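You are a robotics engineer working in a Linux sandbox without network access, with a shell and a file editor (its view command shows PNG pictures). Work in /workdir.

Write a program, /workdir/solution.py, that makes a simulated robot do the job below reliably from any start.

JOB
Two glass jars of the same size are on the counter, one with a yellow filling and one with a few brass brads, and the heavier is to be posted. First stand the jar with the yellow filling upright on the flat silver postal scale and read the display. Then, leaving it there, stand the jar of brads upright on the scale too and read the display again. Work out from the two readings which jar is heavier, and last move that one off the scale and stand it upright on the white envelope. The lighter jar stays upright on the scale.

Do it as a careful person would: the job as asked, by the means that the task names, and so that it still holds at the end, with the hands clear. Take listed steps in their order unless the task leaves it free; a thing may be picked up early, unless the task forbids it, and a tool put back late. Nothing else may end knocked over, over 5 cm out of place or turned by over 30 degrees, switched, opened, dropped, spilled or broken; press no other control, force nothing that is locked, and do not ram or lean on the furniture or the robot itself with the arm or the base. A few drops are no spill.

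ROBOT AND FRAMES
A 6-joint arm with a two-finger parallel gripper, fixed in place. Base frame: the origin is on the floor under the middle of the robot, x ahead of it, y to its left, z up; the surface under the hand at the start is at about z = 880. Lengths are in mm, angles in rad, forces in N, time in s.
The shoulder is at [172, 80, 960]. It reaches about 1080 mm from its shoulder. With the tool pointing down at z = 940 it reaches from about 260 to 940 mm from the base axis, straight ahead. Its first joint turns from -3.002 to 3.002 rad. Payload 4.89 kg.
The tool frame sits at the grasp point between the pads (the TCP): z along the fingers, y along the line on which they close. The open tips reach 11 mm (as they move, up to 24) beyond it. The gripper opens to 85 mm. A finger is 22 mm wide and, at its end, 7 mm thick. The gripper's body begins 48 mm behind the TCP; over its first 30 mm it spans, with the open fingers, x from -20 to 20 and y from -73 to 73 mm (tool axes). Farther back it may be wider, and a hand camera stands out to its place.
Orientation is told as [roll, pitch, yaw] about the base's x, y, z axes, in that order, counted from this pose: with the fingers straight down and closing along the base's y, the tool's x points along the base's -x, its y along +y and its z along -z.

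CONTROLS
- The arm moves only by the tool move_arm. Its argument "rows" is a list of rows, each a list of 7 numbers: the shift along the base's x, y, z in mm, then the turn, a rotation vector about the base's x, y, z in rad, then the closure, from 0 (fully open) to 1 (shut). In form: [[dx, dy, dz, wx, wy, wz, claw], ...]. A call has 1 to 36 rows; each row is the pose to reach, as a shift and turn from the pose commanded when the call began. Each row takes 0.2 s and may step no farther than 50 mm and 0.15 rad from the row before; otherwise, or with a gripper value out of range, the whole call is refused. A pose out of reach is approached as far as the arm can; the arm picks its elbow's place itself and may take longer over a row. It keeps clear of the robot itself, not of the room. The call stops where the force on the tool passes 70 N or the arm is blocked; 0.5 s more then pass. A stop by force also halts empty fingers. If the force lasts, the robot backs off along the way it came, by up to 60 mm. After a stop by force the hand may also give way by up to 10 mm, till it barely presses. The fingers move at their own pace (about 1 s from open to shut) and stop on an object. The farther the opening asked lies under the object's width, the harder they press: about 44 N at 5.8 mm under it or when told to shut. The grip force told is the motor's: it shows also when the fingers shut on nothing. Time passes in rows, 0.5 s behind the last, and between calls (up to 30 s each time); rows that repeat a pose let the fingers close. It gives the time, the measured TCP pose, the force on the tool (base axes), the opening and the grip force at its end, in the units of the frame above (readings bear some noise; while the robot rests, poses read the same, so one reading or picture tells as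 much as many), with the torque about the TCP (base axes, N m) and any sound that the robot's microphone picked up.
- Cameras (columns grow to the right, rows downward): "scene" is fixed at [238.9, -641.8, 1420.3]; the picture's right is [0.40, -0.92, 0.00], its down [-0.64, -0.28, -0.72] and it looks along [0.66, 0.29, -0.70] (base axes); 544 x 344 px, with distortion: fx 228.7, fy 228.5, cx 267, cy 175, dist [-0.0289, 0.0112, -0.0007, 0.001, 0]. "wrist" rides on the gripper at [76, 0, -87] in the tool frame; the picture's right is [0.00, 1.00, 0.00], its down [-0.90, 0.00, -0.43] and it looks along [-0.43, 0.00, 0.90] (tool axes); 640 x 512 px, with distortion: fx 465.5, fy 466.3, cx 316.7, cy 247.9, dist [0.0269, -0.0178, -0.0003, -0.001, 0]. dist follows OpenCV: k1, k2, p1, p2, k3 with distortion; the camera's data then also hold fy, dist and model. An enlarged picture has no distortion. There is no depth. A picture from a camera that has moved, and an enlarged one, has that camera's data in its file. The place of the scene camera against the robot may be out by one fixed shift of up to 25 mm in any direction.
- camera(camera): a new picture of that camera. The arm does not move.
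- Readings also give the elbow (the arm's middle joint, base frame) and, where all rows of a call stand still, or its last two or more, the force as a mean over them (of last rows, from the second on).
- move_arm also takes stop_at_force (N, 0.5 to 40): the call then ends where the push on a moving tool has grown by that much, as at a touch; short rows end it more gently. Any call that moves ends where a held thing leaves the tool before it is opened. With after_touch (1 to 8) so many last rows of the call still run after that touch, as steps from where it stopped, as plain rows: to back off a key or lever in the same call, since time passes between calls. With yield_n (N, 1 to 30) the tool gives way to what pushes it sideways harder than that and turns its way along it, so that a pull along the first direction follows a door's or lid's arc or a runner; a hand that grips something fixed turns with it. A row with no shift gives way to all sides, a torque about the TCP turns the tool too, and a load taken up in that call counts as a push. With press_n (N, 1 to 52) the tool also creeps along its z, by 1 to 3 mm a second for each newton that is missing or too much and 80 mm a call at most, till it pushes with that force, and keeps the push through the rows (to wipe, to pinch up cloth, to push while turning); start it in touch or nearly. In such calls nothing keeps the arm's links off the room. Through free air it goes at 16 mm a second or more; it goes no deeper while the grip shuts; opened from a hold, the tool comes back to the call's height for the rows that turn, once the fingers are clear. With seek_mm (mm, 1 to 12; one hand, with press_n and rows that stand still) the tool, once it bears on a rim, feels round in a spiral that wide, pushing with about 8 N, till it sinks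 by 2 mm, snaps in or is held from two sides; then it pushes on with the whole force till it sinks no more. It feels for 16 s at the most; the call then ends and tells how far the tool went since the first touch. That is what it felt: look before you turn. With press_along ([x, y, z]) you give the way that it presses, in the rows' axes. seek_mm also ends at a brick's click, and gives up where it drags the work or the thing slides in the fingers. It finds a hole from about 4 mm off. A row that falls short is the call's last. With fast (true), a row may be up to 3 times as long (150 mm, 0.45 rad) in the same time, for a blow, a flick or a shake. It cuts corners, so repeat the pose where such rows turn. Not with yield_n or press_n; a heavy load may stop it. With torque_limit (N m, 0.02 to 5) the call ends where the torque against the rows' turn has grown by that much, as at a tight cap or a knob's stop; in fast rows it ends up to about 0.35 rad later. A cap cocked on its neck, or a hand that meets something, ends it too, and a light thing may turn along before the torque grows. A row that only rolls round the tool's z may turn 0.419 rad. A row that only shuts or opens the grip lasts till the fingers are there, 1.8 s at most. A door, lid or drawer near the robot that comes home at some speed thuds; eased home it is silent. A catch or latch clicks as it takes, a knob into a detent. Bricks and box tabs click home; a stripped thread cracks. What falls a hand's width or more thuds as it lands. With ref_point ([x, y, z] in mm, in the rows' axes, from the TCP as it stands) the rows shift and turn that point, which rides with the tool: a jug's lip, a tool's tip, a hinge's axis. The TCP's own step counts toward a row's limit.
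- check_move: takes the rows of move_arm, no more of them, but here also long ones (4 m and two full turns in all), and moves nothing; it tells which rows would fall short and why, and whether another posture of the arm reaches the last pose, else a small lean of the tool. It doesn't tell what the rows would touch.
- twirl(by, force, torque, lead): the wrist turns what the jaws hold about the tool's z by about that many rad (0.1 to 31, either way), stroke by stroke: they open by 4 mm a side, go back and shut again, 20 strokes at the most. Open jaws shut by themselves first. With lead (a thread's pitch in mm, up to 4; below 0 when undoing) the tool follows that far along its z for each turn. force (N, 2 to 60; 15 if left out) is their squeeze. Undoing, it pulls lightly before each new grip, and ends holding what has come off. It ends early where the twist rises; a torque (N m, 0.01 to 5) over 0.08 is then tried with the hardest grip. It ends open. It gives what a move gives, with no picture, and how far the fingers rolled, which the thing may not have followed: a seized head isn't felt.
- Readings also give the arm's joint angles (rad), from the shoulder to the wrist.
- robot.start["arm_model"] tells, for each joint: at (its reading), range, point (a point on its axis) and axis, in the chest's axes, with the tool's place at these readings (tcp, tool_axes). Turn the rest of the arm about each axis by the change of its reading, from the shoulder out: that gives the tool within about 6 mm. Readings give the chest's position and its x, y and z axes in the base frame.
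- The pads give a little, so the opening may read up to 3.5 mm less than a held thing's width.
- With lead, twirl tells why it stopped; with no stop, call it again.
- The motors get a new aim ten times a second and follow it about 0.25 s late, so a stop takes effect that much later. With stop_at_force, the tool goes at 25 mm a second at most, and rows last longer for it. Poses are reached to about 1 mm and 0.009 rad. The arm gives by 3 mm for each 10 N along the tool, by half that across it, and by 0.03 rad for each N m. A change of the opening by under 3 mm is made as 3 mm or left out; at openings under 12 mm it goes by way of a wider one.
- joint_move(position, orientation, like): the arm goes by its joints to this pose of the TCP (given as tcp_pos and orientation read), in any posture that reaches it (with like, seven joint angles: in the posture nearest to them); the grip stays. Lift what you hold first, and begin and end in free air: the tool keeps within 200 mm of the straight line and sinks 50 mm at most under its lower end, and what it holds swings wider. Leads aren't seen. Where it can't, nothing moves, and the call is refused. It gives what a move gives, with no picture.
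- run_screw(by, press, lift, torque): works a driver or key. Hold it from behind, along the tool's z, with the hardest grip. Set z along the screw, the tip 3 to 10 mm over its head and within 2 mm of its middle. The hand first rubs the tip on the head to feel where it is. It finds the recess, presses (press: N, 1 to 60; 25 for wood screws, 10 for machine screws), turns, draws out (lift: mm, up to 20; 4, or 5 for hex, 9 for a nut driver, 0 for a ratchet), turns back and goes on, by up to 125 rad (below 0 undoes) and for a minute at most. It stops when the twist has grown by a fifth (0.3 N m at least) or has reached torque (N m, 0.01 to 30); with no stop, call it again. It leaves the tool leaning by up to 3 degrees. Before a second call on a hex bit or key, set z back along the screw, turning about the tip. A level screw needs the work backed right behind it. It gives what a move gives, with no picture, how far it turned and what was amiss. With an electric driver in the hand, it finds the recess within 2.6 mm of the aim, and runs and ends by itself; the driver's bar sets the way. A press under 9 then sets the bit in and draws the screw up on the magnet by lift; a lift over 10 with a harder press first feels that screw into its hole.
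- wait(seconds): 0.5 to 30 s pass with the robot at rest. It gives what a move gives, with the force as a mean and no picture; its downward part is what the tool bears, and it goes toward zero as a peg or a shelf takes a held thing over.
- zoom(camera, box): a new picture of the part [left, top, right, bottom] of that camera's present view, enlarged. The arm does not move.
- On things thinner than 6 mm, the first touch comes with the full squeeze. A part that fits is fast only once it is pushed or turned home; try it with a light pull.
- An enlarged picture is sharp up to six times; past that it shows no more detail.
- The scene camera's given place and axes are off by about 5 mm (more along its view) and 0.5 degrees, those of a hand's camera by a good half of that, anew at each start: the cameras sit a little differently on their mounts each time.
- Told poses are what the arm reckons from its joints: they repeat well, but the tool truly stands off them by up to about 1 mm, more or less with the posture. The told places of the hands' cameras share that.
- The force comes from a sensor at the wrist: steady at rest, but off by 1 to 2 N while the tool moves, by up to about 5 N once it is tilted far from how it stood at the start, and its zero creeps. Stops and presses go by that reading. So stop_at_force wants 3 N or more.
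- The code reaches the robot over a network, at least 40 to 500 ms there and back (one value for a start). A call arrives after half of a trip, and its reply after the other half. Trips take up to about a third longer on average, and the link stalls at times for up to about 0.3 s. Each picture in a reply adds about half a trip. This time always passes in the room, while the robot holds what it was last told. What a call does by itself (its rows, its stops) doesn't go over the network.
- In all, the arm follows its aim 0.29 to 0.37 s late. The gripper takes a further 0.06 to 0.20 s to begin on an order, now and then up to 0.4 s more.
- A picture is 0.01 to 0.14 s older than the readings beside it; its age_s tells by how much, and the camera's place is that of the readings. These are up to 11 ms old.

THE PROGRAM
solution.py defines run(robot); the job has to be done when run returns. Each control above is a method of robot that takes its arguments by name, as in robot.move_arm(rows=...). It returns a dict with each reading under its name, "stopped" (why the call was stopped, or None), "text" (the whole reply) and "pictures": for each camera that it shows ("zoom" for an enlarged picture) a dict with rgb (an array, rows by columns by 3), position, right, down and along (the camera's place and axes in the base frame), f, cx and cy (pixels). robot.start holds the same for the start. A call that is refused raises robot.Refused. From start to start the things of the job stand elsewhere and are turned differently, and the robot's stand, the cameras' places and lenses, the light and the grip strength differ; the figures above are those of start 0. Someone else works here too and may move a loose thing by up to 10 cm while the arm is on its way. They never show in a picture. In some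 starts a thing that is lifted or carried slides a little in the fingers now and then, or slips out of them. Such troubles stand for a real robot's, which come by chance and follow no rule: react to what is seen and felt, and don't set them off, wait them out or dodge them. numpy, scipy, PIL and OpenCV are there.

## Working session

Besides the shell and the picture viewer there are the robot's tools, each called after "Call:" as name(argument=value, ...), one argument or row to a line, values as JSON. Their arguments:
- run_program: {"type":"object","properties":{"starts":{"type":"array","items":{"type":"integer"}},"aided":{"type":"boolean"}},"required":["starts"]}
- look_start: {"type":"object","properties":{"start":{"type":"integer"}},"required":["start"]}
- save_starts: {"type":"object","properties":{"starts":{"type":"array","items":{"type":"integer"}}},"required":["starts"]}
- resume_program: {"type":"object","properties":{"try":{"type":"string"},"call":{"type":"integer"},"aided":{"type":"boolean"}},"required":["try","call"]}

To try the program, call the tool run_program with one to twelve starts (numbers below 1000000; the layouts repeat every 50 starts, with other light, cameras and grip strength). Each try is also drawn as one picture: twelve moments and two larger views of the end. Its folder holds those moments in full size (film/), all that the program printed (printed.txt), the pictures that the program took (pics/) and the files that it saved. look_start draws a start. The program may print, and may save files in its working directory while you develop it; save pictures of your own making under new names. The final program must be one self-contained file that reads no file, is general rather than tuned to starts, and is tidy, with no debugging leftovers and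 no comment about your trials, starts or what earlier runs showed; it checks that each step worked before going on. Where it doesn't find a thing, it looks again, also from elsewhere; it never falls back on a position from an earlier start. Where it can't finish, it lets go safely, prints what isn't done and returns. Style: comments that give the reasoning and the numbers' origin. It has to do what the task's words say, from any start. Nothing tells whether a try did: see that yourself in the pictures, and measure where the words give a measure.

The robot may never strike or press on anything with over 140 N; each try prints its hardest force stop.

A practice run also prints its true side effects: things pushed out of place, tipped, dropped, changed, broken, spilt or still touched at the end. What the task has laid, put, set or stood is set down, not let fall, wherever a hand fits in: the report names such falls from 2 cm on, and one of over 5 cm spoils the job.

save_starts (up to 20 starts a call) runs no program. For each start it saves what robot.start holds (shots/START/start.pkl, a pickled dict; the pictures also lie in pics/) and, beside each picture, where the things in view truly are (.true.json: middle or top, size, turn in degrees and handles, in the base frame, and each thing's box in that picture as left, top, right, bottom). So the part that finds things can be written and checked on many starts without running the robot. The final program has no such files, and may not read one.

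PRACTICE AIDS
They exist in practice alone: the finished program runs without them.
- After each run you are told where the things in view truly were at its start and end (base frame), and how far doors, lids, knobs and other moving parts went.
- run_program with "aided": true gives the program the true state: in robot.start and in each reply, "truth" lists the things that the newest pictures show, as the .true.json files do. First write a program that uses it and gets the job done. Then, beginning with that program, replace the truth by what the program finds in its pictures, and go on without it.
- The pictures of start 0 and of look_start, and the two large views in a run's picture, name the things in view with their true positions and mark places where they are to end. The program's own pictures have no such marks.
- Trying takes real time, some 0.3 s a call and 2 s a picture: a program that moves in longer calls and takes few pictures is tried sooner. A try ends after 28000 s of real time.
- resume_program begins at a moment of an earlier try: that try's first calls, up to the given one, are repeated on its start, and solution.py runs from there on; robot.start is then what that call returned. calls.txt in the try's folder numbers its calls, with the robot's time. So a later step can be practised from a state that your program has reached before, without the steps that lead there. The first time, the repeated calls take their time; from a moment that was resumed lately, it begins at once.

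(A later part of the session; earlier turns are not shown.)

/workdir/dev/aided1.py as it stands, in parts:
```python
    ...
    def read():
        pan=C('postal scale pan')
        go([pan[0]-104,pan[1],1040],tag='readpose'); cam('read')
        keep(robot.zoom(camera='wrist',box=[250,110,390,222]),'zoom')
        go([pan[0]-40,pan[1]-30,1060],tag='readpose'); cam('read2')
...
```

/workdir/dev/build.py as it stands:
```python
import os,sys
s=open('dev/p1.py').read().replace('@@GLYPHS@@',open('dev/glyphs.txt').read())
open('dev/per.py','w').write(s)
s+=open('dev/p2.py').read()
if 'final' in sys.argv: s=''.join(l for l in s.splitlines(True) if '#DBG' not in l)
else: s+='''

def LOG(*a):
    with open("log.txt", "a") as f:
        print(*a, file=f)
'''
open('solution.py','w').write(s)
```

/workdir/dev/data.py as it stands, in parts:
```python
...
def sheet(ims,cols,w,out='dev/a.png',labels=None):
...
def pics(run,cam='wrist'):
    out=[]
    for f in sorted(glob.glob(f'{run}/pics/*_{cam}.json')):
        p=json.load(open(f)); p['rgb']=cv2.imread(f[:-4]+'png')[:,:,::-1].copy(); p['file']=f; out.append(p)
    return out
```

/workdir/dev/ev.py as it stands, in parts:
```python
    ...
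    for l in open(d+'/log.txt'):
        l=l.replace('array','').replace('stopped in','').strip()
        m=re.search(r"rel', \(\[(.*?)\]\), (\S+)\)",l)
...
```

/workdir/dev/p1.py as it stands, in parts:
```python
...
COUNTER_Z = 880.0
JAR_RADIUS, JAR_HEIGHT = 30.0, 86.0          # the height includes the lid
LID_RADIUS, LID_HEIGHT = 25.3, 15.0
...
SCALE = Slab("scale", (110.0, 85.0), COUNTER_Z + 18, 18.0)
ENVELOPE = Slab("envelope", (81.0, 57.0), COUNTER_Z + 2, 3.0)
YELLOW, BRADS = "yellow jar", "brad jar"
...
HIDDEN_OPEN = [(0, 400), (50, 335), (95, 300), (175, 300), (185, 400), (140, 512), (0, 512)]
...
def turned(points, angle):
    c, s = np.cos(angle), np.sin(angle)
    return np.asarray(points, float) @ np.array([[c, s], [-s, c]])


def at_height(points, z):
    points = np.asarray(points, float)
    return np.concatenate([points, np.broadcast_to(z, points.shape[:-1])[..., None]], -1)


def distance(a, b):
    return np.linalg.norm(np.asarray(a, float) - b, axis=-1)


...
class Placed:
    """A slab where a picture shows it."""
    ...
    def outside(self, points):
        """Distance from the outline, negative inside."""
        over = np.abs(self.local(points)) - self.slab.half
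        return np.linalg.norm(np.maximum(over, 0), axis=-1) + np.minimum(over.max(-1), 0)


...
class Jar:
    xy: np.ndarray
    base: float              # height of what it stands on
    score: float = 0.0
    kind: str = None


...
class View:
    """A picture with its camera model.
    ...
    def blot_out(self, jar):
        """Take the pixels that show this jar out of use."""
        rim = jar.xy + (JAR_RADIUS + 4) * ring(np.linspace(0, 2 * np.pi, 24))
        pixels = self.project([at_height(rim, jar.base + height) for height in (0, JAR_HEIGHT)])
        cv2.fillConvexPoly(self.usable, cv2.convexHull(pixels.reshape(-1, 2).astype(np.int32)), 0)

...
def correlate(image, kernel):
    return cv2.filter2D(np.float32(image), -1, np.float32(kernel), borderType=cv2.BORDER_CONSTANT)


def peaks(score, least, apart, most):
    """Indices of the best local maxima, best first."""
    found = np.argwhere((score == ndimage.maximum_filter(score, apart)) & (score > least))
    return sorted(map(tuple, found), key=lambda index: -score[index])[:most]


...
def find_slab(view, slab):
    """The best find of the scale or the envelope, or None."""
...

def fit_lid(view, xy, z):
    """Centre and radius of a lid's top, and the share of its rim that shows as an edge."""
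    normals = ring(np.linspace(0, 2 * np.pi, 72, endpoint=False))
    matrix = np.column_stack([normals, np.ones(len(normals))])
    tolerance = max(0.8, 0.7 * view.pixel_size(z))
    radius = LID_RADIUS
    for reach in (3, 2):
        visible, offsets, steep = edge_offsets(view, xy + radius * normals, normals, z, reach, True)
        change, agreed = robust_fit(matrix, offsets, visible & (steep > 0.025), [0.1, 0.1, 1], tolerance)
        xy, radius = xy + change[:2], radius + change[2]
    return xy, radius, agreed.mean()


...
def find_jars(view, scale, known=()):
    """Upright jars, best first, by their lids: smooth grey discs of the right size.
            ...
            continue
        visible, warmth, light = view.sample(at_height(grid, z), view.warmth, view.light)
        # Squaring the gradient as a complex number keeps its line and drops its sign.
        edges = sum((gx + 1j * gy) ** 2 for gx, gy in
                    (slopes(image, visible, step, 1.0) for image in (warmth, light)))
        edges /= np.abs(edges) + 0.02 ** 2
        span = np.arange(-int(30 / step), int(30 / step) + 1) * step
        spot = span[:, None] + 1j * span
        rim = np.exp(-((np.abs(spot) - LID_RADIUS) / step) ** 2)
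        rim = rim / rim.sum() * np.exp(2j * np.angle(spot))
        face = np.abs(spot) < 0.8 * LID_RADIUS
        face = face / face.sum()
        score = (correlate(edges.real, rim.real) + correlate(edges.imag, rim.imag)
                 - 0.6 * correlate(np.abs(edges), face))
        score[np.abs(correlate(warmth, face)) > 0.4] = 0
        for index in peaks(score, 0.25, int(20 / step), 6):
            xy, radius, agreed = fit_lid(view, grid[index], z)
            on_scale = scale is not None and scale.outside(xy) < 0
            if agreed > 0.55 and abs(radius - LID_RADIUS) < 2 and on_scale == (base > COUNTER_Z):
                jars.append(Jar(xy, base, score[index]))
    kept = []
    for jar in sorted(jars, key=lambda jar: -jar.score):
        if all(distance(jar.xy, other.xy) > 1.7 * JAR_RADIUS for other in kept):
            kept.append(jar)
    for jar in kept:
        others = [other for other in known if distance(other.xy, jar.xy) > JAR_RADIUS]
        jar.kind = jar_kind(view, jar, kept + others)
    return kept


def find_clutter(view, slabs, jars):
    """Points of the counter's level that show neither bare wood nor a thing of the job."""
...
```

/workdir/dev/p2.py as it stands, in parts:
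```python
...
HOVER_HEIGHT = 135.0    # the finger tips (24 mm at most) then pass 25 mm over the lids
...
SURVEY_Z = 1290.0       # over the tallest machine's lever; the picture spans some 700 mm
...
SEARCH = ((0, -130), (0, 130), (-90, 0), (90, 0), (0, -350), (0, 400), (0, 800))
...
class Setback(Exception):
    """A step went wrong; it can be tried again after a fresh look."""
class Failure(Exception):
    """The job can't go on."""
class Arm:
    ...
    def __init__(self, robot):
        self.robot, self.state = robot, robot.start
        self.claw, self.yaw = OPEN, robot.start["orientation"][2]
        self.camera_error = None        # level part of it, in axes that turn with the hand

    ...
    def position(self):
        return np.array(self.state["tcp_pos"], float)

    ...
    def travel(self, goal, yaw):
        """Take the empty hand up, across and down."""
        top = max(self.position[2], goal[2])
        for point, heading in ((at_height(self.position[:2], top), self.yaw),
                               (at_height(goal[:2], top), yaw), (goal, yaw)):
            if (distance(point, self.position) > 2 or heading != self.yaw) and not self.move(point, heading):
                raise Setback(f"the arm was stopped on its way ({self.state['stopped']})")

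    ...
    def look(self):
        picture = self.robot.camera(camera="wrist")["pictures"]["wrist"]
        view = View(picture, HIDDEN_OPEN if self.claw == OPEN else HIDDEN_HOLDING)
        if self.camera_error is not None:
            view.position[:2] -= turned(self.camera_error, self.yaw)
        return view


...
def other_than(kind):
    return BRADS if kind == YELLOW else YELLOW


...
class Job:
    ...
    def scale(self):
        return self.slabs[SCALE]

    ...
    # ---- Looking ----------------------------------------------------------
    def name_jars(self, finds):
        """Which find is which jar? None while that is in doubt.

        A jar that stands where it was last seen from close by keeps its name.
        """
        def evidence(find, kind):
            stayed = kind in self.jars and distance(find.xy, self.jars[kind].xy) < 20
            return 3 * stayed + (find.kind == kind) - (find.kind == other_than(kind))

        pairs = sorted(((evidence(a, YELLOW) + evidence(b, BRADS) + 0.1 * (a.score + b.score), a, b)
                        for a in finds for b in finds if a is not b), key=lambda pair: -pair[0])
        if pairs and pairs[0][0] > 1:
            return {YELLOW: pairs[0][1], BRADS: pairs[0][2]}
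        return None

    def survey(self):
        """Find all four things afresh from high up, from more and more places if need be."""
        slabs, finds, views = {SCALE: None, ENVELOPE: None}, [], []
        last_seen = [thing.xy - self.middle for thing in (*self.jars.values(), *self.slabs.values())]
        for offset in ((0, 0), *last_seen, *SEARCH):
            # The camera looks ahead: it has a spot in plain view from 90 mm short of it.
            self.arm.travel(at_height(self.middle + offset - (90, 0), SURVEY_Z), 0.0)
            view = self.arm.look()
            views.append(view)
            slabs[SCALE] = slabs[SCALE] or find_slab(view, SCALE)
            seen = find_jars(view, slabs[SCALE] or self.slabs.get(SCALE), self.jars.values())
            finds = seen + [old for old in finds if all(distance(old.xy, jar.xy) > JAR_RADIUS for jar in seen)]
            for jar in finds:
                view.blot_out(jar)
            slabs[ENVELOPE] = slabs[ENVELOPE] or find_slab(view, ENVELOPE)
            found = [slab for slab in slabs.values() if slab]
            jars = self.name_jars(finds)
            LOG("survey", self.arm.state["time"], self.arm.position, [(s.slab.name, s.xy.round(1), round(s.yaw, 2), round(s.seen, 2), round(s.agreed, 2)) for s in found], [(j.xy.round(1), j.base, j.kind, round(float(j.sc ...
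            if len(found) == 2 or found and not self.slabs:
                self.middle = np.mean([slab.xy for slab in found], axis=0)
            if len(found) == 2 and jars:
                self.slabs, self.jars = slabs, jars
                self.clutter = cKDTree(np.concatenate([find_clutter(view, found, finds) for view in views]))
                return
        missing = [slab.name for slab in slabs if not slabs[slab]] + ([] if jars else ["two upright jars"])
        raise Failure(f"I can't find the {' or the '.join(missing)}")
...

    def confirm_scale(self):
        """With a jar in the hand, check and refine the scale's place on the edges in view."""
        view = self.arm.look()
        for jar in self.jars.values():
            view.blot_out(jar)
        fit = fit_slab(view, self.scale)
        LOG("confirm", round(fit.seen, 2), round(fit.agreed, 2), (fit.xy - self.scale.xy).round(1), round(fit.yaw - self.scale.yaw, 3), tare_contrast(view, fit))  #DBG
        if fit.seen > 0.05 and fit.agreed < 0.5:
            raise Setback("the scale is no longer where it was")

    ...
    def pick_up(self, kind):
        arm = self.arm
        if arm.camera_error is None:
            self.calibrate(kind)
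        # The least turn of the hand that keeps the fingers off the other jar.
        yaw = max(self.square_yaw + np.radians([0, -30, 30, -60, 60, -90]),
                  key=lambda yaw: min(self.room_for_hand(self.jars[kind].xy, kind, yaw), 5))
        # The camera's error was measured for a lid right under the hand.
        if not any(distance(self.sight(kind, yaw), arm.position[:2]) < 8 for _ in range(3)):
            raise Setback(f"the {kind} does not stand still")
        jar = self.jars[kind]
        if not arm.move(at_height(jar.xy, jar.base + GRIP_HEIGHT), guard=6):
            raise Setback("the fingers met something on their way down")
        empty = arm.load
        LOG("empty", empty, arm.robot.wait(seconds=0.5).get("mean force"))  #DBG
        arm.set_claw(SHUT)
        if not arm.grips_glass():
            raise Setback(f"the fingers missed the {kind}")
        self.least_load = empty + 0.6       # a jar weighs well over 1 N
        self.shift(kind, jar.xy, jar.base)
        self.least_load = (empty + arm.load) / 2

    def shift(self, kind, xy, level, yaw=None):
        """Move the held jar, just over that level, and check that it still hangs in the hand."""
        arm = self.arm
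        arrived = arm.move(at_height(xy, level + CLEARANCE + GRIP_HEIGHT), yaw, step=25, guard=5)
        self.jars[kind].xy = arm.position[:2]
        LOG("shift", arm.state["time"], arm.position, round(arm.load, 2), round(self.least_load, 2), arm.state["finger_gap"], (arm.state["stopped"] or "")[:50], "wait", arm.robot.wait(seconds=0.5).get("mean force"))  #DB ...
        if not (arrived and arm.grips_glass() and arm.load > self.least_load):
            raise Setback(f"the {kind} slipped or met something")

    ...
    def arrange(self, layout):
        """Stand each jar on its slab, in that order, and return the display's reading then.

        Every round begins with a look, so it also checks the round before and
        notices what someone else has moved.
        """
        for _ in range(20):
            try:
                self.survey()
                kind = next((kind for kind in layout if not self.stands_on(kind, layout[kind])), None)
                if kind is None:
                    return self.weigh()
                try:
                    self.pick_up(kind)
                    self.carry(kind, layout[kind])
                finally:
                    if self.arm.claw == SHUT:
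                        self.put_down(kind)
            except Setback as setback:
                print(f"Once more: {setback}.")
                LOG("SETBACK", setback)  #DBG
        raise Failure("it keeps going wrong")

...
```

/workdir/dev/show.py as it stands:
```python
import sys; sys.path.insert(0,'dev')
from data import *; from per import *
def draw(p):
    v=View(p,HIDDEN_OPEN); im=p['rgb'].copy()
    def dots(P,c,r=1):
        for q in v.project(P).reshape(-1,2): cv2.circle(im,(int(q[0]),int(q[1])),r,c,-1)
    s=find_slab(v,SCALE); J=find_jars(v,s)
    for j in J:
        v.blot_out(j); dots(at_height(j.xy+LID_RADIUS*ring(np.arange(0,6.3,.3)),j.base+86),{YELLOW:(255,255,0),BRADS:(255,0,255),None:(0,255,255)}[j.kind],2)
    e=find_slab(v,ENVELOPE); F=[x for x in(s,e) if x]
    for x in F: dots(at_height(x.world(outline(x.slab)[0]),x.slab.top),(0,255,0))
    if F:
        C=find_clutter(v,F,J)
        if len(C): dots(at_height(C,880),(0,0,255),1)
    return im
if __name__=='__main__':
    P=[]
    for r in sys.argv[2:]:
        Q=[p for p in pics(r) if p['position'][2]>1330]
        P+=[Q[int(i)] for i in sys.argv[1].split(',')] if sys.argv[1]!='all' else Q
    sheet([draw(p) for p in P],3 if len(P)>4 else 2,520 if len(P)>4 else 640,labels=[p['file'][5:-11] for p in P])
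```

```bash
cd /workdir; cat > dev/lg.sh <<'E'
#!/bin/bash
sed -E "s/array\(//g; s/np\.float(64|32)\(([-0-9.e]+)\)/\2/g; s/\]\)/]/g; s/ +/ /g; s/ jar//g; s/'//g; s/envelope/env/g" $1/log.txt
E
chmod +x dev/lg.sh; dev/lg.sh runs/011_start9 | grep -E "sight|SETB|camera|survey" | head -24 | cut -c1-220; echo; dev/lg.sh runs/011_start0 | grep -B3 "no longer" | cut -c1-220; echo;  dev/lg.sh runs/011_start2 | grep -B4 -A3 "no longer" | cut -c1-220; echo; for s in 0 1; do dev/lg.sh runs/011_start$s | grep -E "^(empty|shift|EDGE|lower)" | cut -c1-120 | sed 's/the force on the tool changed by as.*wait/FORCE wait/; s/stopped in //' | head -32; done
```

```text
survey 4.9 [ 533.8 -296.9 1289.5] [(scale, [ 620.1, -296.1], 0.0, 1.0, 1.0)] [([ 599.7, -462.9], 880.0, yellow, 0.92), ([ 469. , -462.6], 880.0, brad, 0.74)]
survey 8.2 [ 529.7 -425.7 1290.4] [(scale, [ 620.1, -296.1], 0.0, 1.0, 1.0), (env, [ 536.4, -595.5], 0.19, 1.0, 1.0)] [([ 600.1, -461.8], 880.0, yellow, 0.94), ([ 469., -462.], 880.0, None, 0.85)]
sight 13.2 yellow [ 600.1 -461.8] [([ 601.2, -461.8], 880.0, yellow, 0.91)]
sight 17.5 yellow [ 601.2 -461.8] [([ 597.2, -459.7], 880.0, yellow, 0.8)]
camera error [ 1. -3.1]
sight 21.8 yellow [ 600.2 -458.7] [([ 600. , -458.9], 880.0, yellow, 0.91)]
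survey 68.4 [ 488. -445.9 1289.3] [(scale, [ 619.4, -292.8], -0.0, 0.92, 0.99), (env, [ 535.6, -592.7], 0.19, 1.0, 1.0)] [([ 468.4, -458.6], 880.0, None, 0.87), ([ 912.6, -413.2], 880.0, brad, 0.28)]
sight 73.7 yellow [ 912.6 -413.2] [([ 670.8, -271.5], 898.0, yellow, 0.85)]
SETBACK the yellow is no longer where it was
survey 78.0 [ 487.8 -442.3 1289.7] [(scale, [ 619.7, -292.7], -0.0, 0.92, 0.99), (env, [ 535.9, -592.5], 0.19, 1.0, 1.0)] [([ 468.7, -458.5], 880.0, None, 0.86)]
survey 82.4 [ 614. -429.3 1287.3] [(scale, [ 619.7, -292.7], -0.0, 0.92, 0.99), (env, [ 535.9, -592.5], 0.19, 1.0, 1.0)] [([ 671.8, -272.2], 898.0, yellow, 0.86)]
survey 95.5 [ 488.2 -442.6 1290.4] [(scale, [ 619.3, -292.8], -0.0, 0.93, 0.98), (env, [ 535.7, -592.5], 0.19, 1.0, 1.0)] [([ 468.4, -458.6], 880.0, None, 0.87)]
survey 98.8 [ 581.7 -272.6 1289.6] [(scale, [ 619.3, -292.8], -0.0, 0.93, 0.98), (env, [ 535.7, -592.5], 0.19, 1.0, 1.0)] [([ 671.8, -272.9], 898.0, yellow, 0.68)]
sight 104.3 brad [ 468.4 -458.6] [([ 470.7, -459. ], 880.0, brad, 0.94)]
survey 151.8 [ 487.8 -443.1 1290. ] [(scale, [ 619.6, -292.9], -0.0, 0.93, 0.99), (env, [ 535.7, -592.8], 0.19, 1.0, 1.0)] [([ 600.7, -308.1], 898.0, brad, 0.69), ([ 915.3, -601.3], 880.0, brad, 0.29)]
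sight 155.9 yellow [ 915.3 -601.3] [([ 672. , -271.4], 898.0, yellow, 0.94), ([ 600.6, -308.1], 898.0, brad, 0.57)]
SETBACK the yellow is no longer where it was
survey 159.4 [ 488.2 -442.3 1289.5] [(scale, [ 619.5, -292.7], -0.0, 0.94, 0.98), (env, [ 535.6, -592.3], 0.19, 1.0, 1.0)] [([ 600.7, -307.9], 898.0, brad, 0.7), ([ 916.3, -411.5], 880.0, brad, 0.31)]
sight 164.6 yellow [ 916.3 -411.5] [([ 670.6, -271.7], 898.0, yellow, 0.83)]
SETBACK the yellow is no longer where it was
survey 169.1 [ 487.7 -442.1 1290.4] [(scale, [ 619.7, -292.8], -0.0, 0.93, 0.99), (env, [ 535.9, -592.7], 0.19, 1.0, 1.0)] [([ 601., -308.], 898.0, brad, 0.7), ([ 916.5, -411.7], 880.0, brad, 0.3)]
sight 174.1 yellow [ 916.5 -411.7] [([ 670.8, -271.7], 898.0, yellow, 0.82)]
SETBACK the yellow is no longer where it was
survey 178.3 [ 487.5 -443.4 1289.9] [(scale, [ 619.4, -292.7], -0.0, 0.92, 0.99), (env, [ 535.6, -592.5], 0.19, 1.0, 1.0)] [([ 600.6, -307.9], 898.0, brad, 0.69), ([ 916.2, -411.7], 880.0, brad, 0.31)]

read 347
survey 124.8 [ 457.9 -415.4 1290.3] [(scale, [ 568.6, -246.2], 0.0, 0.9, 0.99), (env, [ 527. , -582.4], -0.38, 1.0, 1.0)] [([ 550.9, -265.3], 898.0, brad, 0.67), ([ 618.8, -228.8], 898.0, brad, 0.52)]
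sight 129.8 brad [ 550.9 -265.3] [([ 617.4, -227.2], 898.0, yellow, 0.69)]
SETBACK the brad is no longer where it was
survey 134.0 [ 457.7 -414.8 1289.7] [(scale, [ 568.5, -246.5], 0.0, 0.9, 0.99), (env, [ 527. , -582.7], -0.38, 1.0, 1.0)] [([ 550.8, -265.6], 898.0, brad, 0.66)]
survey 136.8 [ 528.8 -229.1 1290.1] [(scale, [ 568.5, -246.5], 0.0, 0.9, 0.99), (env, [ 527. , -582.7], -0.38, 1.0, 1.0)] [([ 619.7, -225.5], 898.0, yellow, 0.62), ([ 552.9, -264.5], 898.0, None, 0.51)]
sight 140.4 brad [ 552.9 -264.5] [([ 617.4, -227. ], 898.0, yellow, 0.69)]
SETBACK the brad is no longer where it was

shift 168.6 [ 510.7 -567.4 942.1] 1.62 0.45 59.7 wait [0.41, 0.78, -1.63]
lower [ 510.5 -567.2 934.7] -0.2 stopped in row 7: the force on the tool changed by
survey 178.7 [ 449.8 -405.8 1288.9] [(scale, [ 569.5, -244.1], -0.0, 0.91, 1.0), (env, [ 510.7, -567. ], -1.15, 0.9, 1.0)] [([ 509.6, -568.1], 880.0, brad, 0.65), ([ 865.8, -552.6], 880.0, brad, 0.28)]
sight 182.5 yellow [ 865.8 -552.6] [([ 750.2, -722.5], 880.0, brad, 0.28)]
SETBACK the yellow is no longer where it was
survey 185.4 [ 449.6 -406. 1289.9] [(scale, [ 569.3, -244.3], -0.0, 0.92, 1.0), (env, [ 510.8, -567.1], -1.15, 0.9, 1.0)] [([ 509.8, -568.3], 880.0, brad, 0.65)]
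survey 188.9 [ 582.5 -464.9 1288.7] [(scale, [ 569.3, -244.3], -0.0, 0.92, 1.0), (env, [ 510.8, -567.1], -1.15, 0.9, 1.0)] [([ 620.9, -225.4], 898.0, yellow, 0.89), ([ 508.5, -566.6], 880.0, None, 0.52)]
read 170

empty 0.41 [-0.16, 0.8, -0.34]
shift 25.5 [ 549.3 -408.6 939.3] 2.64 1.01 59.5 wait [0.31, 0.42, -2.67]
shift 30.4 [ 580.7 -370.2 940.1] 2.44 1.53 59.5 wait [-0.28, -0.31, -2.41]
shift 33.9 [ 580.2 -369.6 958.2] 2.46 1.53 59.5 wait [0.13, 0.64, -2.53]
shift 39.5 [ 580.5 -300. 957.7] 2.43 1.53 59.5 wait [-0.28, 0.53, -2.32]
shift 45.6 [ 621. -227.3 958.9] -0.25 1.53 59.5 wait [-0.32, 0.45, 0.77]
lower [ 620.9 -227.3 958.9] -0.1 row 3: the force on the tool changed by
empty -0.6 [0.72, -0.18, 0.68]
shift 81.9 [ 418.6 -409. 938.9] 1.79 0.0 59.5 wait [0.48, 0.5, -1.73]
shift 90.2 [ 544.6 -371.1 940.9] 2.44 0.59 59.5 wait [0.04, 0.48, -2.5]
shift 93.7 [ 545. -371.5 958.1] 2.48 0.59 59.5 wait [0.11, -0.05, -2.53]
shift 99.1 [ 544.8 -302.2 957.5] 2.49 0.59 59.5 wait [0.8, -0.37, -2.52]
shift 103.4 [ 551.6 -265. 958.4] 2.37 0.59 59.5 wait [0.06, -0.2, -2.5]
lower [ 551.8 -264.8 951.2] 1.5 row 6: the force on the tool changed by
empty 0.33 [0.14, 0.69, -0.37]
shift 159.2 [ 548.7 -263.6 957.6] 3.13 0.93 59.5 wait [0.57, 0.44, -3.25]
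shift 163.6 [ 544.7 -300.8 957.3] 2.05 1.73 59.5 wait [0.8, 0.99, -2.06]
shift 169.1 [ 545.3 -372. 958.4] 2.33 1.73 59.5 wait [0.31, 1.25, -2.36]
shift 172.4 [ 544.8 -371.3 942. ] 1.49 1.73 59.5 wait [0.0, 0.75, -1.47]
lower [ 545.4 -371.2 933.7] 0.7 row 7: the force on the tool changed by
empty 0.47 [-0.3, 0.69, -0.44]
shift 198.1 [ 547.7 -370.5 940.3] 2.67 1.07 59.5 wait [0.06, 0.69, -2.72]
shift 201.4 [ 551.6 -386.5 941.9] 2.4 1.57 59.5 wait [0.05, 0.83, -2.36]
shift 205.1 [ 546.6 -424. 943.1] -0.1 1.57 60.2 row 2: the force on the tool changed by wait [-1.32, -0.72, 1
lower [ 547. -423.9 943.1] -0.0 row 3: the force on the tool changed by
empty 0.67 [0.58, 0.63, -0.66]
shift 231.0 [ 547.4 -423.2 940.1] 2.79 1.27 59.5 wait [0.43, 0.64, -2.93]
shift 240.1 [ 526.4 -581.5 941.7] 2.86 1.73 59.5 wait [0.53, 1.0, -2.9]
lower [ 526.6 -581.5 935.2] 0.6 row 6: the force on the tool changed by
empty -0.48 [0.04, 0.01, 0.51]
shift 28.5 [ 549.6 -459. 939.6] 1.64 0.12 59.6 wait [-0.29, 0.02, -1.69]
shift 33.6 [ 578.9 -419.2 940.1] 1.71 0.58 59.6 wait [-0.15, -0.32, -1.71]
shift 37.2 [ 579.8 -419.2 957.7] 1.84 0.58 59.6 wait [0.15, 0.03, -1.88]
shift 42.7 [ 579. -348.9 958. ] 1.57 0.58 59.6 wait [0.11, -0.19, -1.6]
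shift 49.0 [ 621.4 -276.5 958.7] 1.65 0.58 59.6 wait [-0.1, 0.16, -1.61]
lower [ 621.6 -276.7 949.9] -0.1 row 7: the force on the tool changed by
empty -0.3 [0.02, 0.22, 0.33]
shift 85.1 [ 419.4 -459.7 939.8] 2.11 0.3 59.6 wait [-0.13, 0.18, -2.15]
shift 93.5 [ 543.3 -419.1 940.6] 1.92 0.9 59.6 wait [-0.46, 0.03, -1.9]
shift 97.1 [ 543.5 -419.7 957.5] 1.9 0.9 59.6 wait [0.0, 0.05, -1.98]
shift 101.2 [ 543.5 -370.4 959.7] -0.4 0.9 59.9 row 3: the force on the tool changed by wait [-0.06, -0.02, 2
EDGE -8.80926728066342 [ 543.5 -370.4 959.7] [ 543.63277837 -349.20968327] 59.9
lower [ 543.8 -349.9 960.7] -0.5 row 3: the force on the tool changed by
empty -0.42 [0.06, 0.12, 0.37]
shift 127.4 [ 544.5 -347.8 956.8] 1.66 0.18 59.6 wait [0.2, 0.14, -1.71]
shift 131.6 [ 551.1 -312.6 958.7] 1.59 0.62 59.6 wait [-0.16, -0.29, -1.59]
lower [ 551. -312.7 951.3] 1.4 row 7: the force on the tool changed by
empty -0.0 [-0.14, 0.04, 0.11]
shift 167.3 [ 551.1 -311.5 957.5] 1.97 0.6 59.6 wait [0.07, 0.3, -2.04]
shift 171.9 [ 544.4 -349.4 957.4] 1.66 0.98 59.6 wait [0.15, 0.09, -1.67]
shift 177.4 [ 543.8 -419. 958. ] 1.63 0.98 59.6 wait [0.01, 0.14, -1.63]
shift 180.8 [ 543.8 -418.9 941.9] 1.58 0.98 59.6 wait [-0.01, 0.12, -1.52]
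shift 186.2 [ 535.1 -486.6 942.5] 1.6 0.98 59.6 wait [0.27, 0.17, -1.58]
shift 192.8 [ 526.9 -583. 941.9] 1.76 0.98 59.6 wait [0.05, 0.29, -1.73]
lower [ 527.2 -583.6 935. ] -0.6 row 6: the force on the tool changed by
```

```bash
cd /workdir; cat > /tmp/a.py <<'E'
import sys; sys.path.insert(0,'dev')
from data import *; from per import *
from show import draw
P=[p for p in pics('runs/011_start0') if 1110<p['position'][2]<1125 and abs(p['position'][1]+265)<8 and abs(p['position'][0]-475)<8]
Q=[p for p in pics('runs/011_start9') if p['position'][2]>1330]
print([p['file'] for p in P])
ims=[draw(p) for p in P[:3]+Q[2:3]]
sheet(ims,2,640)
for p in P:
    v=View(p,HIDDEN_OPEN); print(fit_lid(v,np.array([551.,-265]),984))
E
python /tmp/a.py
```

```text
['runs/011_start0/pics/097_wrist.json', 'runs/011_start0/pics/107_wrist.json', 'runs/011_start0/pics/114_wrist.json']
(array([ 551.66088688, -262.37856689]), np.float64(24.289934283113258), np.float64(0.8055555555555556))
(array([ 551.81485223, -262.25004809]), np.float64(24.386423517130872), np.float64(0.8472222222222222))
(array([ 551.40084209, -262.28279164]), np.float64(24.314065131006178), np.float64(0.8055555555555556))
```

View /workdir/dev/a.png

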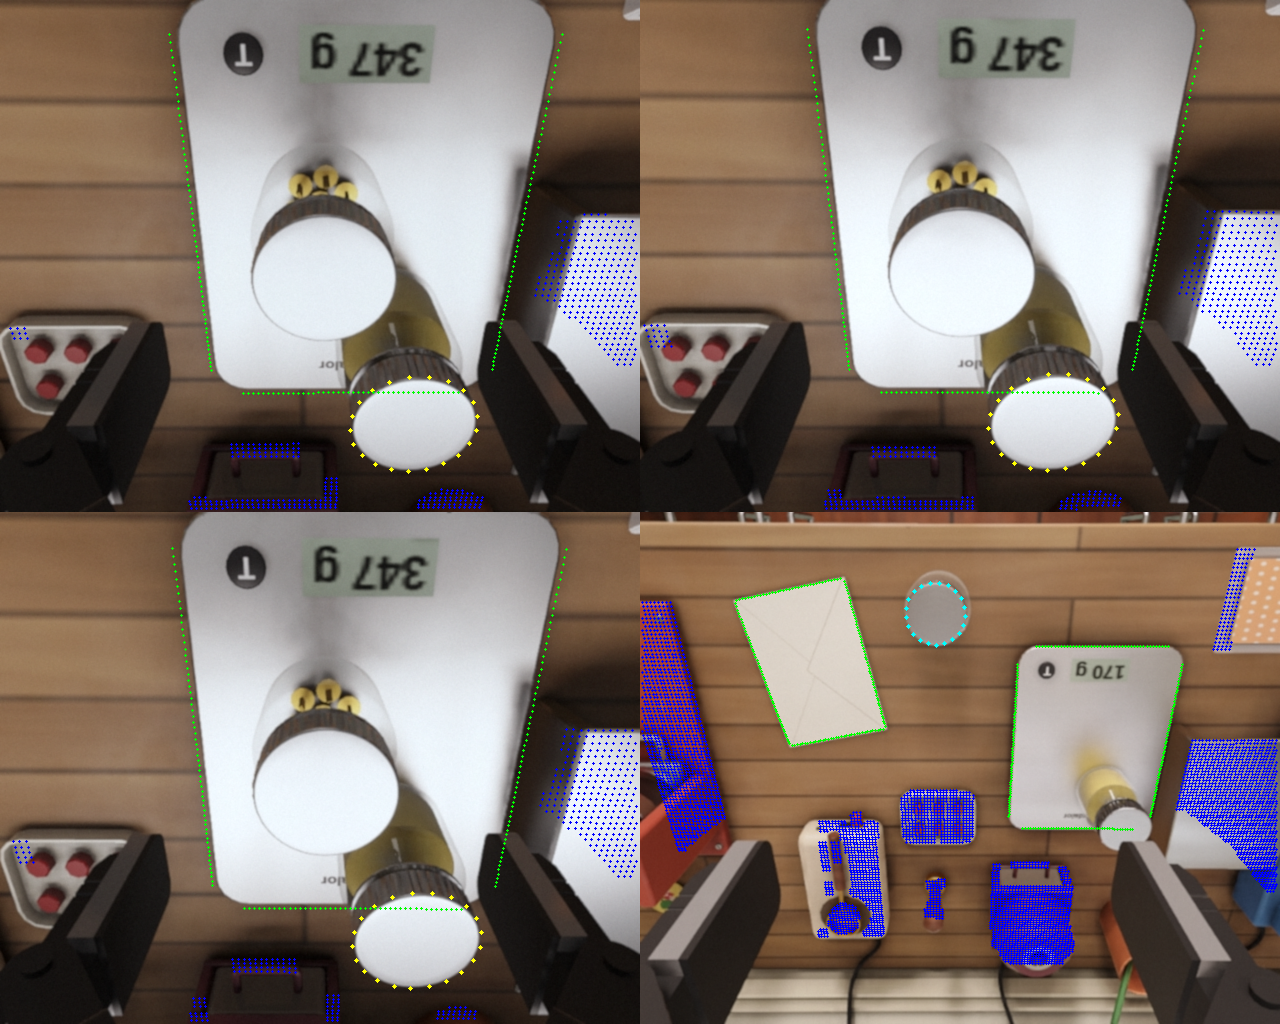

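```bash
cd /workdir; cat > /tmp/a.py <<'E'
import sys; sys.path.insert(0,'dev')
from data import *; import per; from per import *
P=[p for p in pics('runs/011_start0') if 1110<p['position'][2]<1125 and abs(p['position'][1]+265)<8 and abs(p['position'][0]-475)<8]
op,of=per.peaks,per.fit_lid
def pk(s,l,a,m):
    r=op(s,0.1,a,m); print([round(float(s[i]),2) for i in r]); return r
def fl(v,xy,z):
    r=of(v,xy,z); print('  ',z,xy,r[0].round(1),round(r[1],1),round(r[2],2)); return r
per.peaks=pk; per.fit_lid=fl
for p in P[:2]:
    v=View(p,HIDDEN_OPEN); find_jars(v,Placed(SCALE,np.array([570.,-245]),0))
per.peaks,per.fit_lid=op,of
# apparent radius at hover for each run
for r in sorted(glob.glob('runs/01[01]*')):
    out=[]
    for p in pics(r):
        if 1095<p['position'][2]<1108:
            v=View(p,HIDDEN_OPEN)
            for j in find_jars(v,None)[:1]: out.append((round(fit_lid(v,j.xy,966)[1],2),round(float(j.score),2)))
    print(r,[tuple(map(float,o)) for o in out])
E
python /tmp/a.py
```

```text
[0.75, 0.72, 0.27, 0.26, 0.19, 0.15]
   966.0 [ 562. -262.] [ 561.7 -261.1] 26.9 1.0
   966.0 [ 636. -221.] [ 636.7 -220.2] 27.5 0.76
   966.0 [ 592. -282.] [ 589.1 -280.8] 27.2 0.22
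   966.0 [ 531. -220.] [ 533.7 -217.8] 25.9 0.36
   966.0 [ 575. -330.] [ 575.4 -330.7] 25.4 0.24
   966.0 [ 699. -203.] [ 700.7 -202. ] 26.0 0.22
[0.68, 0.64, 0.27, 0.26, 0.18, 0.17]
   984.0 [ 617. -225.] [ 617.6 -225.5] 24.5 0.75
   984.0 [ 548. -262.] [ 548.7 -261.8] 25.7 0.51
   984.0 [ 513. -227.] [ 512.4 -226.7] 27.3 0.21
   984.0 [ 575. -279.] [ 575.  -278.4] 24.8 0.22
   984.0 [ 568. -326.] [ 568.  -325.9] 25.4 0.15
   984.0 [ 653. -287.] [ 653.6 -286. ] 24.9 0.36
[0.73, 0.71, 0.29, 0.27, 0.19, 0.16]
   966.0 [ 562. -261.] [ 561.5 -261.1] 26.9 0.97
   966.0 [ 636. -221.] [ 636.5 -220.2] 27.5 0.78
   966.0 [ 592. -282.] [ 590.2 -280.3] 27.0 0.22
   966.0 [ 533. -219.] [ 535.7 -216.9] 25.7 0.31
   966.0 [ 576. -330.] [ 576.8 -330.6] 25.8 0.28
   966.0 [ 605. -360.] [ 605.8 -358.5] 25.2 0.11
[0.69, 0.62, 0.26, 0.25, 0.17, 0.17]
   984.0 [ 617. -225.] [ 617.7 -225.3] 24.5 0.75
   984.0 [ 548. -262.] [ 549.  -261.6] 25.7 0.53
   984.0 [ 576. -278.] [ 575.3 -277.8] 25.2 0.18
   984.0 [ 514. -226.] [ 513.5 -225.9] 27.2 0.15
   984.0 [ 655. -286.] [ 655.5 -285.5] 25.0 0.33
   984.0 [ 567. -324.] [ 567.3 -324.4] 24.8 0.18
runs/010_start5 [(24.84, 0.84), (24.92, 0.83), (24.82, 0.84), (24.8, 0.9)]
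runs/011_start0 [(24.17, 0.84), (24.38, 0.77), (24.17, 0.82), (24.14, 0.85), (24.2, 0.87), (24.27, 0.87)]
runs/011_start1 [(25.49, 0.84), (25.54, 0.8), (25.52, 0.83), (25.32, 0.82)]
runs/011_start2 [(25.41, 0.88), (25.6, 0.79), (25.47, 0.87), (25.37, 0.94)]
runs/011_start9 [(25.98, 0.91), (25.96, 0.8), (25.86, 0.91), (25.88, 0.94)]
```

```bash
cd /workdir; python - <<'E'
s=open('dev/p1.py').read()
s=s.replace('''    score: float = 0.0
    kind: str = None
''','''    score: float = 0.0       # how much its lid looks like one
    radius: float = LID_RADIUS       # of the lid, as it appears
    kind: str = None
''')
s=s.replace('''def fit_lid(view, xy, z):''','''def fit_lid(view, xy, radius, z):''').replace('''    radius = LID_RADIUS
    for reach in (3, 2):''','''    for reach in (3, 2):''')
a=s.index('        rim = np.exp(-((np.abs(spot)'); b=s.index('    kept = []')
s=s[:a]+'''        face = np.abs(spot) < 0.8 * LID_RADIUS
        face = face / face.sum()
        # From close by, 7 mm of error in the camera's height change the radius by 1.2 mm.
        radii, rims = LID_RADIUS + np.array([-1.2, 0, 1.2]), []
        for radius in radii:
            rim = np.exp(-((np.abs(spot) - radius) / step) ** 2)
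            rim = rim / rim.sum() * np.exp(2j * np.angle(spot))
            rims.append(correlate(edges.real, rim.real) + correlate(edges.imag, rim.imag))
        rims = np.array(rims)
        score = rims.max(0) - 0.6 * correlate(np.abs(edges), face)
        score[np.abs(correlate(warmth, face)) > 0.4] = 0
        for i, j in peaks(score, 0.4, int(20 / step), 6):
            xy, radius, agreed = fit_lid(view, grid[i, j], radii[rims[:, i, j].argmax()], z)
            on_scale = scale is not None and scale.outside(xy) < 0
            if agreed > 0.55 and abs(radius - LID_RADIUS) < 2.5 and on_scale == (base > COUNTER_Z):
                jars.append(Jar(xy, base, score[i, j], radius))
'''+s[b:]
open('dev/p1.py','w').write(s)

s=open('dev/p2.py').read()
s=s.replace('''self.camera_error = None        # level part of it, in axes that turn with the hand''','''self.camera_error = None        # of its told place, in axes that turn with the hand''')
s=s.replace('''            view.position[:2] -= turned(self.camera_error, self.yaw)''','''            view.position -= at_height(turned(self.camera_error[:2], self.yaw), self.camera_error[2])''')
a=s.index('    def name_jars'); b=s.index('    def confirm_scale')
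s=s[:a]+'''    def name_jars(self, finds):
        """Which of the lids found is which jar? None while that is in doubt.

        A jar that stands where it was left keeps its name. A lid in a new place counts
        once two pictures put it there: a circle at any other height shifts between them.
        """
        def stayed(find, kind):
            return kind in self.jars and distance(find.xy, self.jars[kind].xy) < 15

        def evidence(find, kind):
            return 3 * stayed(find, kind) + (find.kind == kind) - (find.kind == other_than(kind))

        sure = [find for find in finds if stayed(find, YELLOW) or stayed(find, BRADS)
                or sum(distance(find.xy, again.xy) < 6 for again in finds) > 1]
        pairs = [(evidence(a, YELLOW) + evidence(b, BRADS) + 0.1 * (a.score + b.score), a, b)
                 for a in sure for b in sure if distance(a.xy, b.xy) > 1.7 * JAR_RADIUS]
        weight, yellow, brads = max(pairs, key=lambda pair: pair[0], default=(0, None, None))
        return {YELLOW: yellow, BRADS: brads} if weight > 1 else None

    def survey(self):
        """Find all four things afresh from high up, from more and more places if need be."""
        slabs, finds, views = {SCALE: None, ENVELOPE: None}, [], []
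        last_seen = [thing.xy - self.middle for thing in (*self.jars.values(), *self.slabs.values())]
        for offset in ((0, 0), *last_seen, *SEARCH):
            # The camera looks ahead: it has a spot in plain view from 90 mm short of it.
            self.arm.travel(at_height(self.middle + offset - (90, 0), SURVEY_Z), 0.0)
            view = self.arm.look()
            views.append(view)
            slabs[SCALE] = slabs[SCALE] or find_slab(view, SCALE)
            seen = find_jars(view, slabs[SCALE] or self.slabs.get(SCALE), self.jars.values())
            finds += seen
            for jar in finds:
                view.blot_out(jar)
            slabs[ENVELOPE] = slabs[ENVELOPE] or find_slab(view, ENVELOPE)
            found = [slab for slab in slabs.values() if slab]
            jars = self.name_jars(finds)
            LOG("survey", self.arm.state["time"], self.arm.position, [(s.slab.name, s.xy.round(1), round(s.yaw, 2), round(s.seen, 2), round(s.agreed, 2)) for s in found], [(j.xy.round(1), j.base, j.kind, round(float(j.score), 2)) for j in seen])  #DBG
            if found and not self.slabs:
                self.middle = np.mean([slab.xy for slab in found], axis=0)
            if len(found) == 2 and jars:
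                self.slabs, self.jars = slabs, jars
                self.middle = np.mean([slab.xy for slab in found], axis=0)
                self.clutter = cKDTree(np.concatenate([find_clutter(view, found, jars.values()) for view in views]))
                return
        missing = [slab.name for slab in slabs if not slabs[slab]] + ([] if jars else ["two upright jars"])
        raise Failure(f"I can't find the {' or the '.join(missing)}")

    def sight(self, kind, yaw):
        """Hover over a jar and measure its place from there. Returns the view."""
        jar = self.jars[kind]
        self.arm.travel(at_height(jar.xy, jar.base + HOVER_HEIGHT), yaw)
        view = self.arm.look()
        finds = find_jars(view, self.scale, [self.jars[other_than(kind)]])
        near = [find for find in finds if distance(find.xy, jar.xy) < JAR_RADIUS]
        LOG("sight", self.arm.state["time"], kind, jar.xy.round(1), [(j.xy.round(1), j.base, j.kind, round(float(j.score), 2), round(j.radius, 1)) for j in finds])  #DBG
        if not near:
            raise Setback(f"the {kind} is no longer where it was")
        if near[0].kind == other_than(kind):
            self.jars = {kind: self.jars[other_than(kind)], other_than(kind): near[0]}
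            raise Setback("from close by, this is the other jar")
        self.jars[kind] = near[0]
        return view

    def calibrate(self, kind):
        """Measure how far the camera sits off its told place, by looking at a lid from two sides.

        The lid's apparent size gives its distance, and so the error in height.
        The rest of the error turns with the hand, while the lid stays.
        """
        lids = []
        for yaw in (0.0, -np.pi / 2):
            camera, jar = self.sight(kind, yaw).position, self.jars[kind]
            ray = at_height(jar.xy, jar.base + JAR_HEIGHT) - camera
            lids.append(camera + ray * LID_RADIUS / jar.radius - (0, 0, jar.base + JAR_HEIGHT))
        level = np.linalg.solve(turned(np.eye(2), -np.pi / 2).T - np.eye(2), (lids[1] - lids[0])[:2])
        if distance(level, 0) > 14:         # far more than a camera's seat allows
            raise Setback(f"the {kind} moved between two pictures")
        self.arm.camera_error = at_height(level, (lids[0][2] + lids[1][2]) / 2)
        LOG("camera error", self.arm.camera_error.round(1), lids)  #DBG

'''+s[b:]
s=s.replace('''        if arm.camera_error is None:
            self.calibrate(kind)
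''','')
s=s.replace('''        # The camera's error was measured for a lid right under the hand.
        if not any(distance(self.sight(kind, yaw), arm.position[:2]) < 8 for _ in range(3)):
            raise Setback(f"the {kind} does not stand still")
''','''        self.sight(kind, yaw)
        if distance(self.jars[kind].xy, arm.position[:2]) > 8:
            self.sight(kind, yaw)           # the camera is calibrated for a lid right below
''')
s=s.replace('''        empty = arm.load
        LOG("empty", empty, arm.robot.wait(seconds=0.5).get("mean force"))  #DBG
''','''        self.least_load = arm.load + 0.8    # half a jar's weight
''').replace('''        self.least_load = empty + 0.6       # a jar weighs well over 1 N
''','').replace('''        self.least_load = (empty + arm.load) / 2
''','')
s=s.replace('''round(arm.load, 2), round(self.least_load, 2), arm.state["finger_gap"], (arm.state["stopped"] or "")[:50], "wait", arm.robot.wait(seconds=0.5).get("mean force"))''','''round(arm.load - self.least_load, 2), arm.state["finger_gap"], (arm.state["stopped"] or "")[:40])''')
s=s.replace('''                try:
                    self.pick_up(kind)''','''                if self.arm.camera_error is None:
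                    self.calibrate(kind)
                    continue
                try:
                    self.pick_up(kind)''')
open('dev/p2.py','w').write(s)
E
python dev/build.py; cat > dev/t_lids.py <<'E'
import sys; sys.path.insert(0,'dev')
from data import *; import per; from per import *
from multiprocessing import Pool
op=per.peaks
def pk(s,l,a,m): return op(s,min(l,0.2) if m==6 else l,a,m)
per.peaks=pk
def one(p):
    cv2.setNumThreads(1)
    v=View(p,HIDDEN_OPEN); s=find_slab(v,SCALE) or p['scale']
    return [(p['file'][5:-11],int(p['position'][2]),*j.xy.round(),j.base,round(float(j.score),2),round(float(j.radius),1),j.kind) for j in find_jars(v,s)]
if __name__=='__main__':
    P=[]
    for r in sys.argv[1:]:
        Q=pics(r); s=next(x for x in (find_slab(View(p,HIDDEN_OPEN),SCALE) for p in Q[1:]) if x)
        for p in Q: p['scale']=s
        P+=[p for p in Q if p['position'][2]>1090]
    R=sum(Pool(2).map(one,P),[]); R.sort(key=lambda r:r[5])
    print(len(P),len(R),np.histogram([r[5] for r in R],np.arange(.2,1.01,.05))[0])
    for r in R:
        if 0.3<r[5]<0.55: print(*r)
E
python dev/t_lids.py runs/01[01]*
```

```text
141 190 [ 0  4 14  0  1  0  6 10  9 28 41  2 17 21 26 11]
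011_start0/pics/177 1377 673.0 -474.0 880.0 0.31 24.2 brad jar
011_start0/pics/177 1377 940.0 -348.0 880.0 0.31 27.6 brad jar
011_start9/pics/120 1376 917.0 -415.0 880.0 0.31 25.9 brad jar
011_start9/pics/127 1376 915.0 -414.0 880.0 0.31 24.7 brad jar
011_start0/pics/103 1377 940.0 -348.0 880.0 0.32 27.6 brad jar
011_start0/pics/157 1378 940.0 -348.0 880.0 0.32 27.3 brad jar
011_start9/pics/134 1377 914.0 -415.0 880.0 0.32 24.5 brad jar
011_start0/pics/042 1378 939.0 -348.0 880.0 0.33 27.6 brad jar
011_start1/pics/003 1377 943.0 -403.0 880.0 0.41 27.6 brad jar
011_start0/pics/052 1377 619.0 -227.0 898.0 0.51 25.1 yellow jar
011_start0/pics/083 1376 619.0 -228.0 898.0 0.51 25.2 brad jar
011_start2/pics/139 1375 511.0 -567.0 880.0 0.51 26.7 None
011_start0/pics/103 1377 552.0 -261.0 898.0 0.53 23.8 None
011_start0/pics/134 1377 619.0 -227.0 898.0 0.53 25.2 yellow jar
011_start0/pics/094 1377 619.0 -227.0 898.0 0.54 25.3 brad jar
```

```bash
cd /workdir; sed -i 's/peaks(score, 0.4, int/peaks(score, 0.42, int/' dev/p1.py; python dev/build.py
```

```text
(no output)
```

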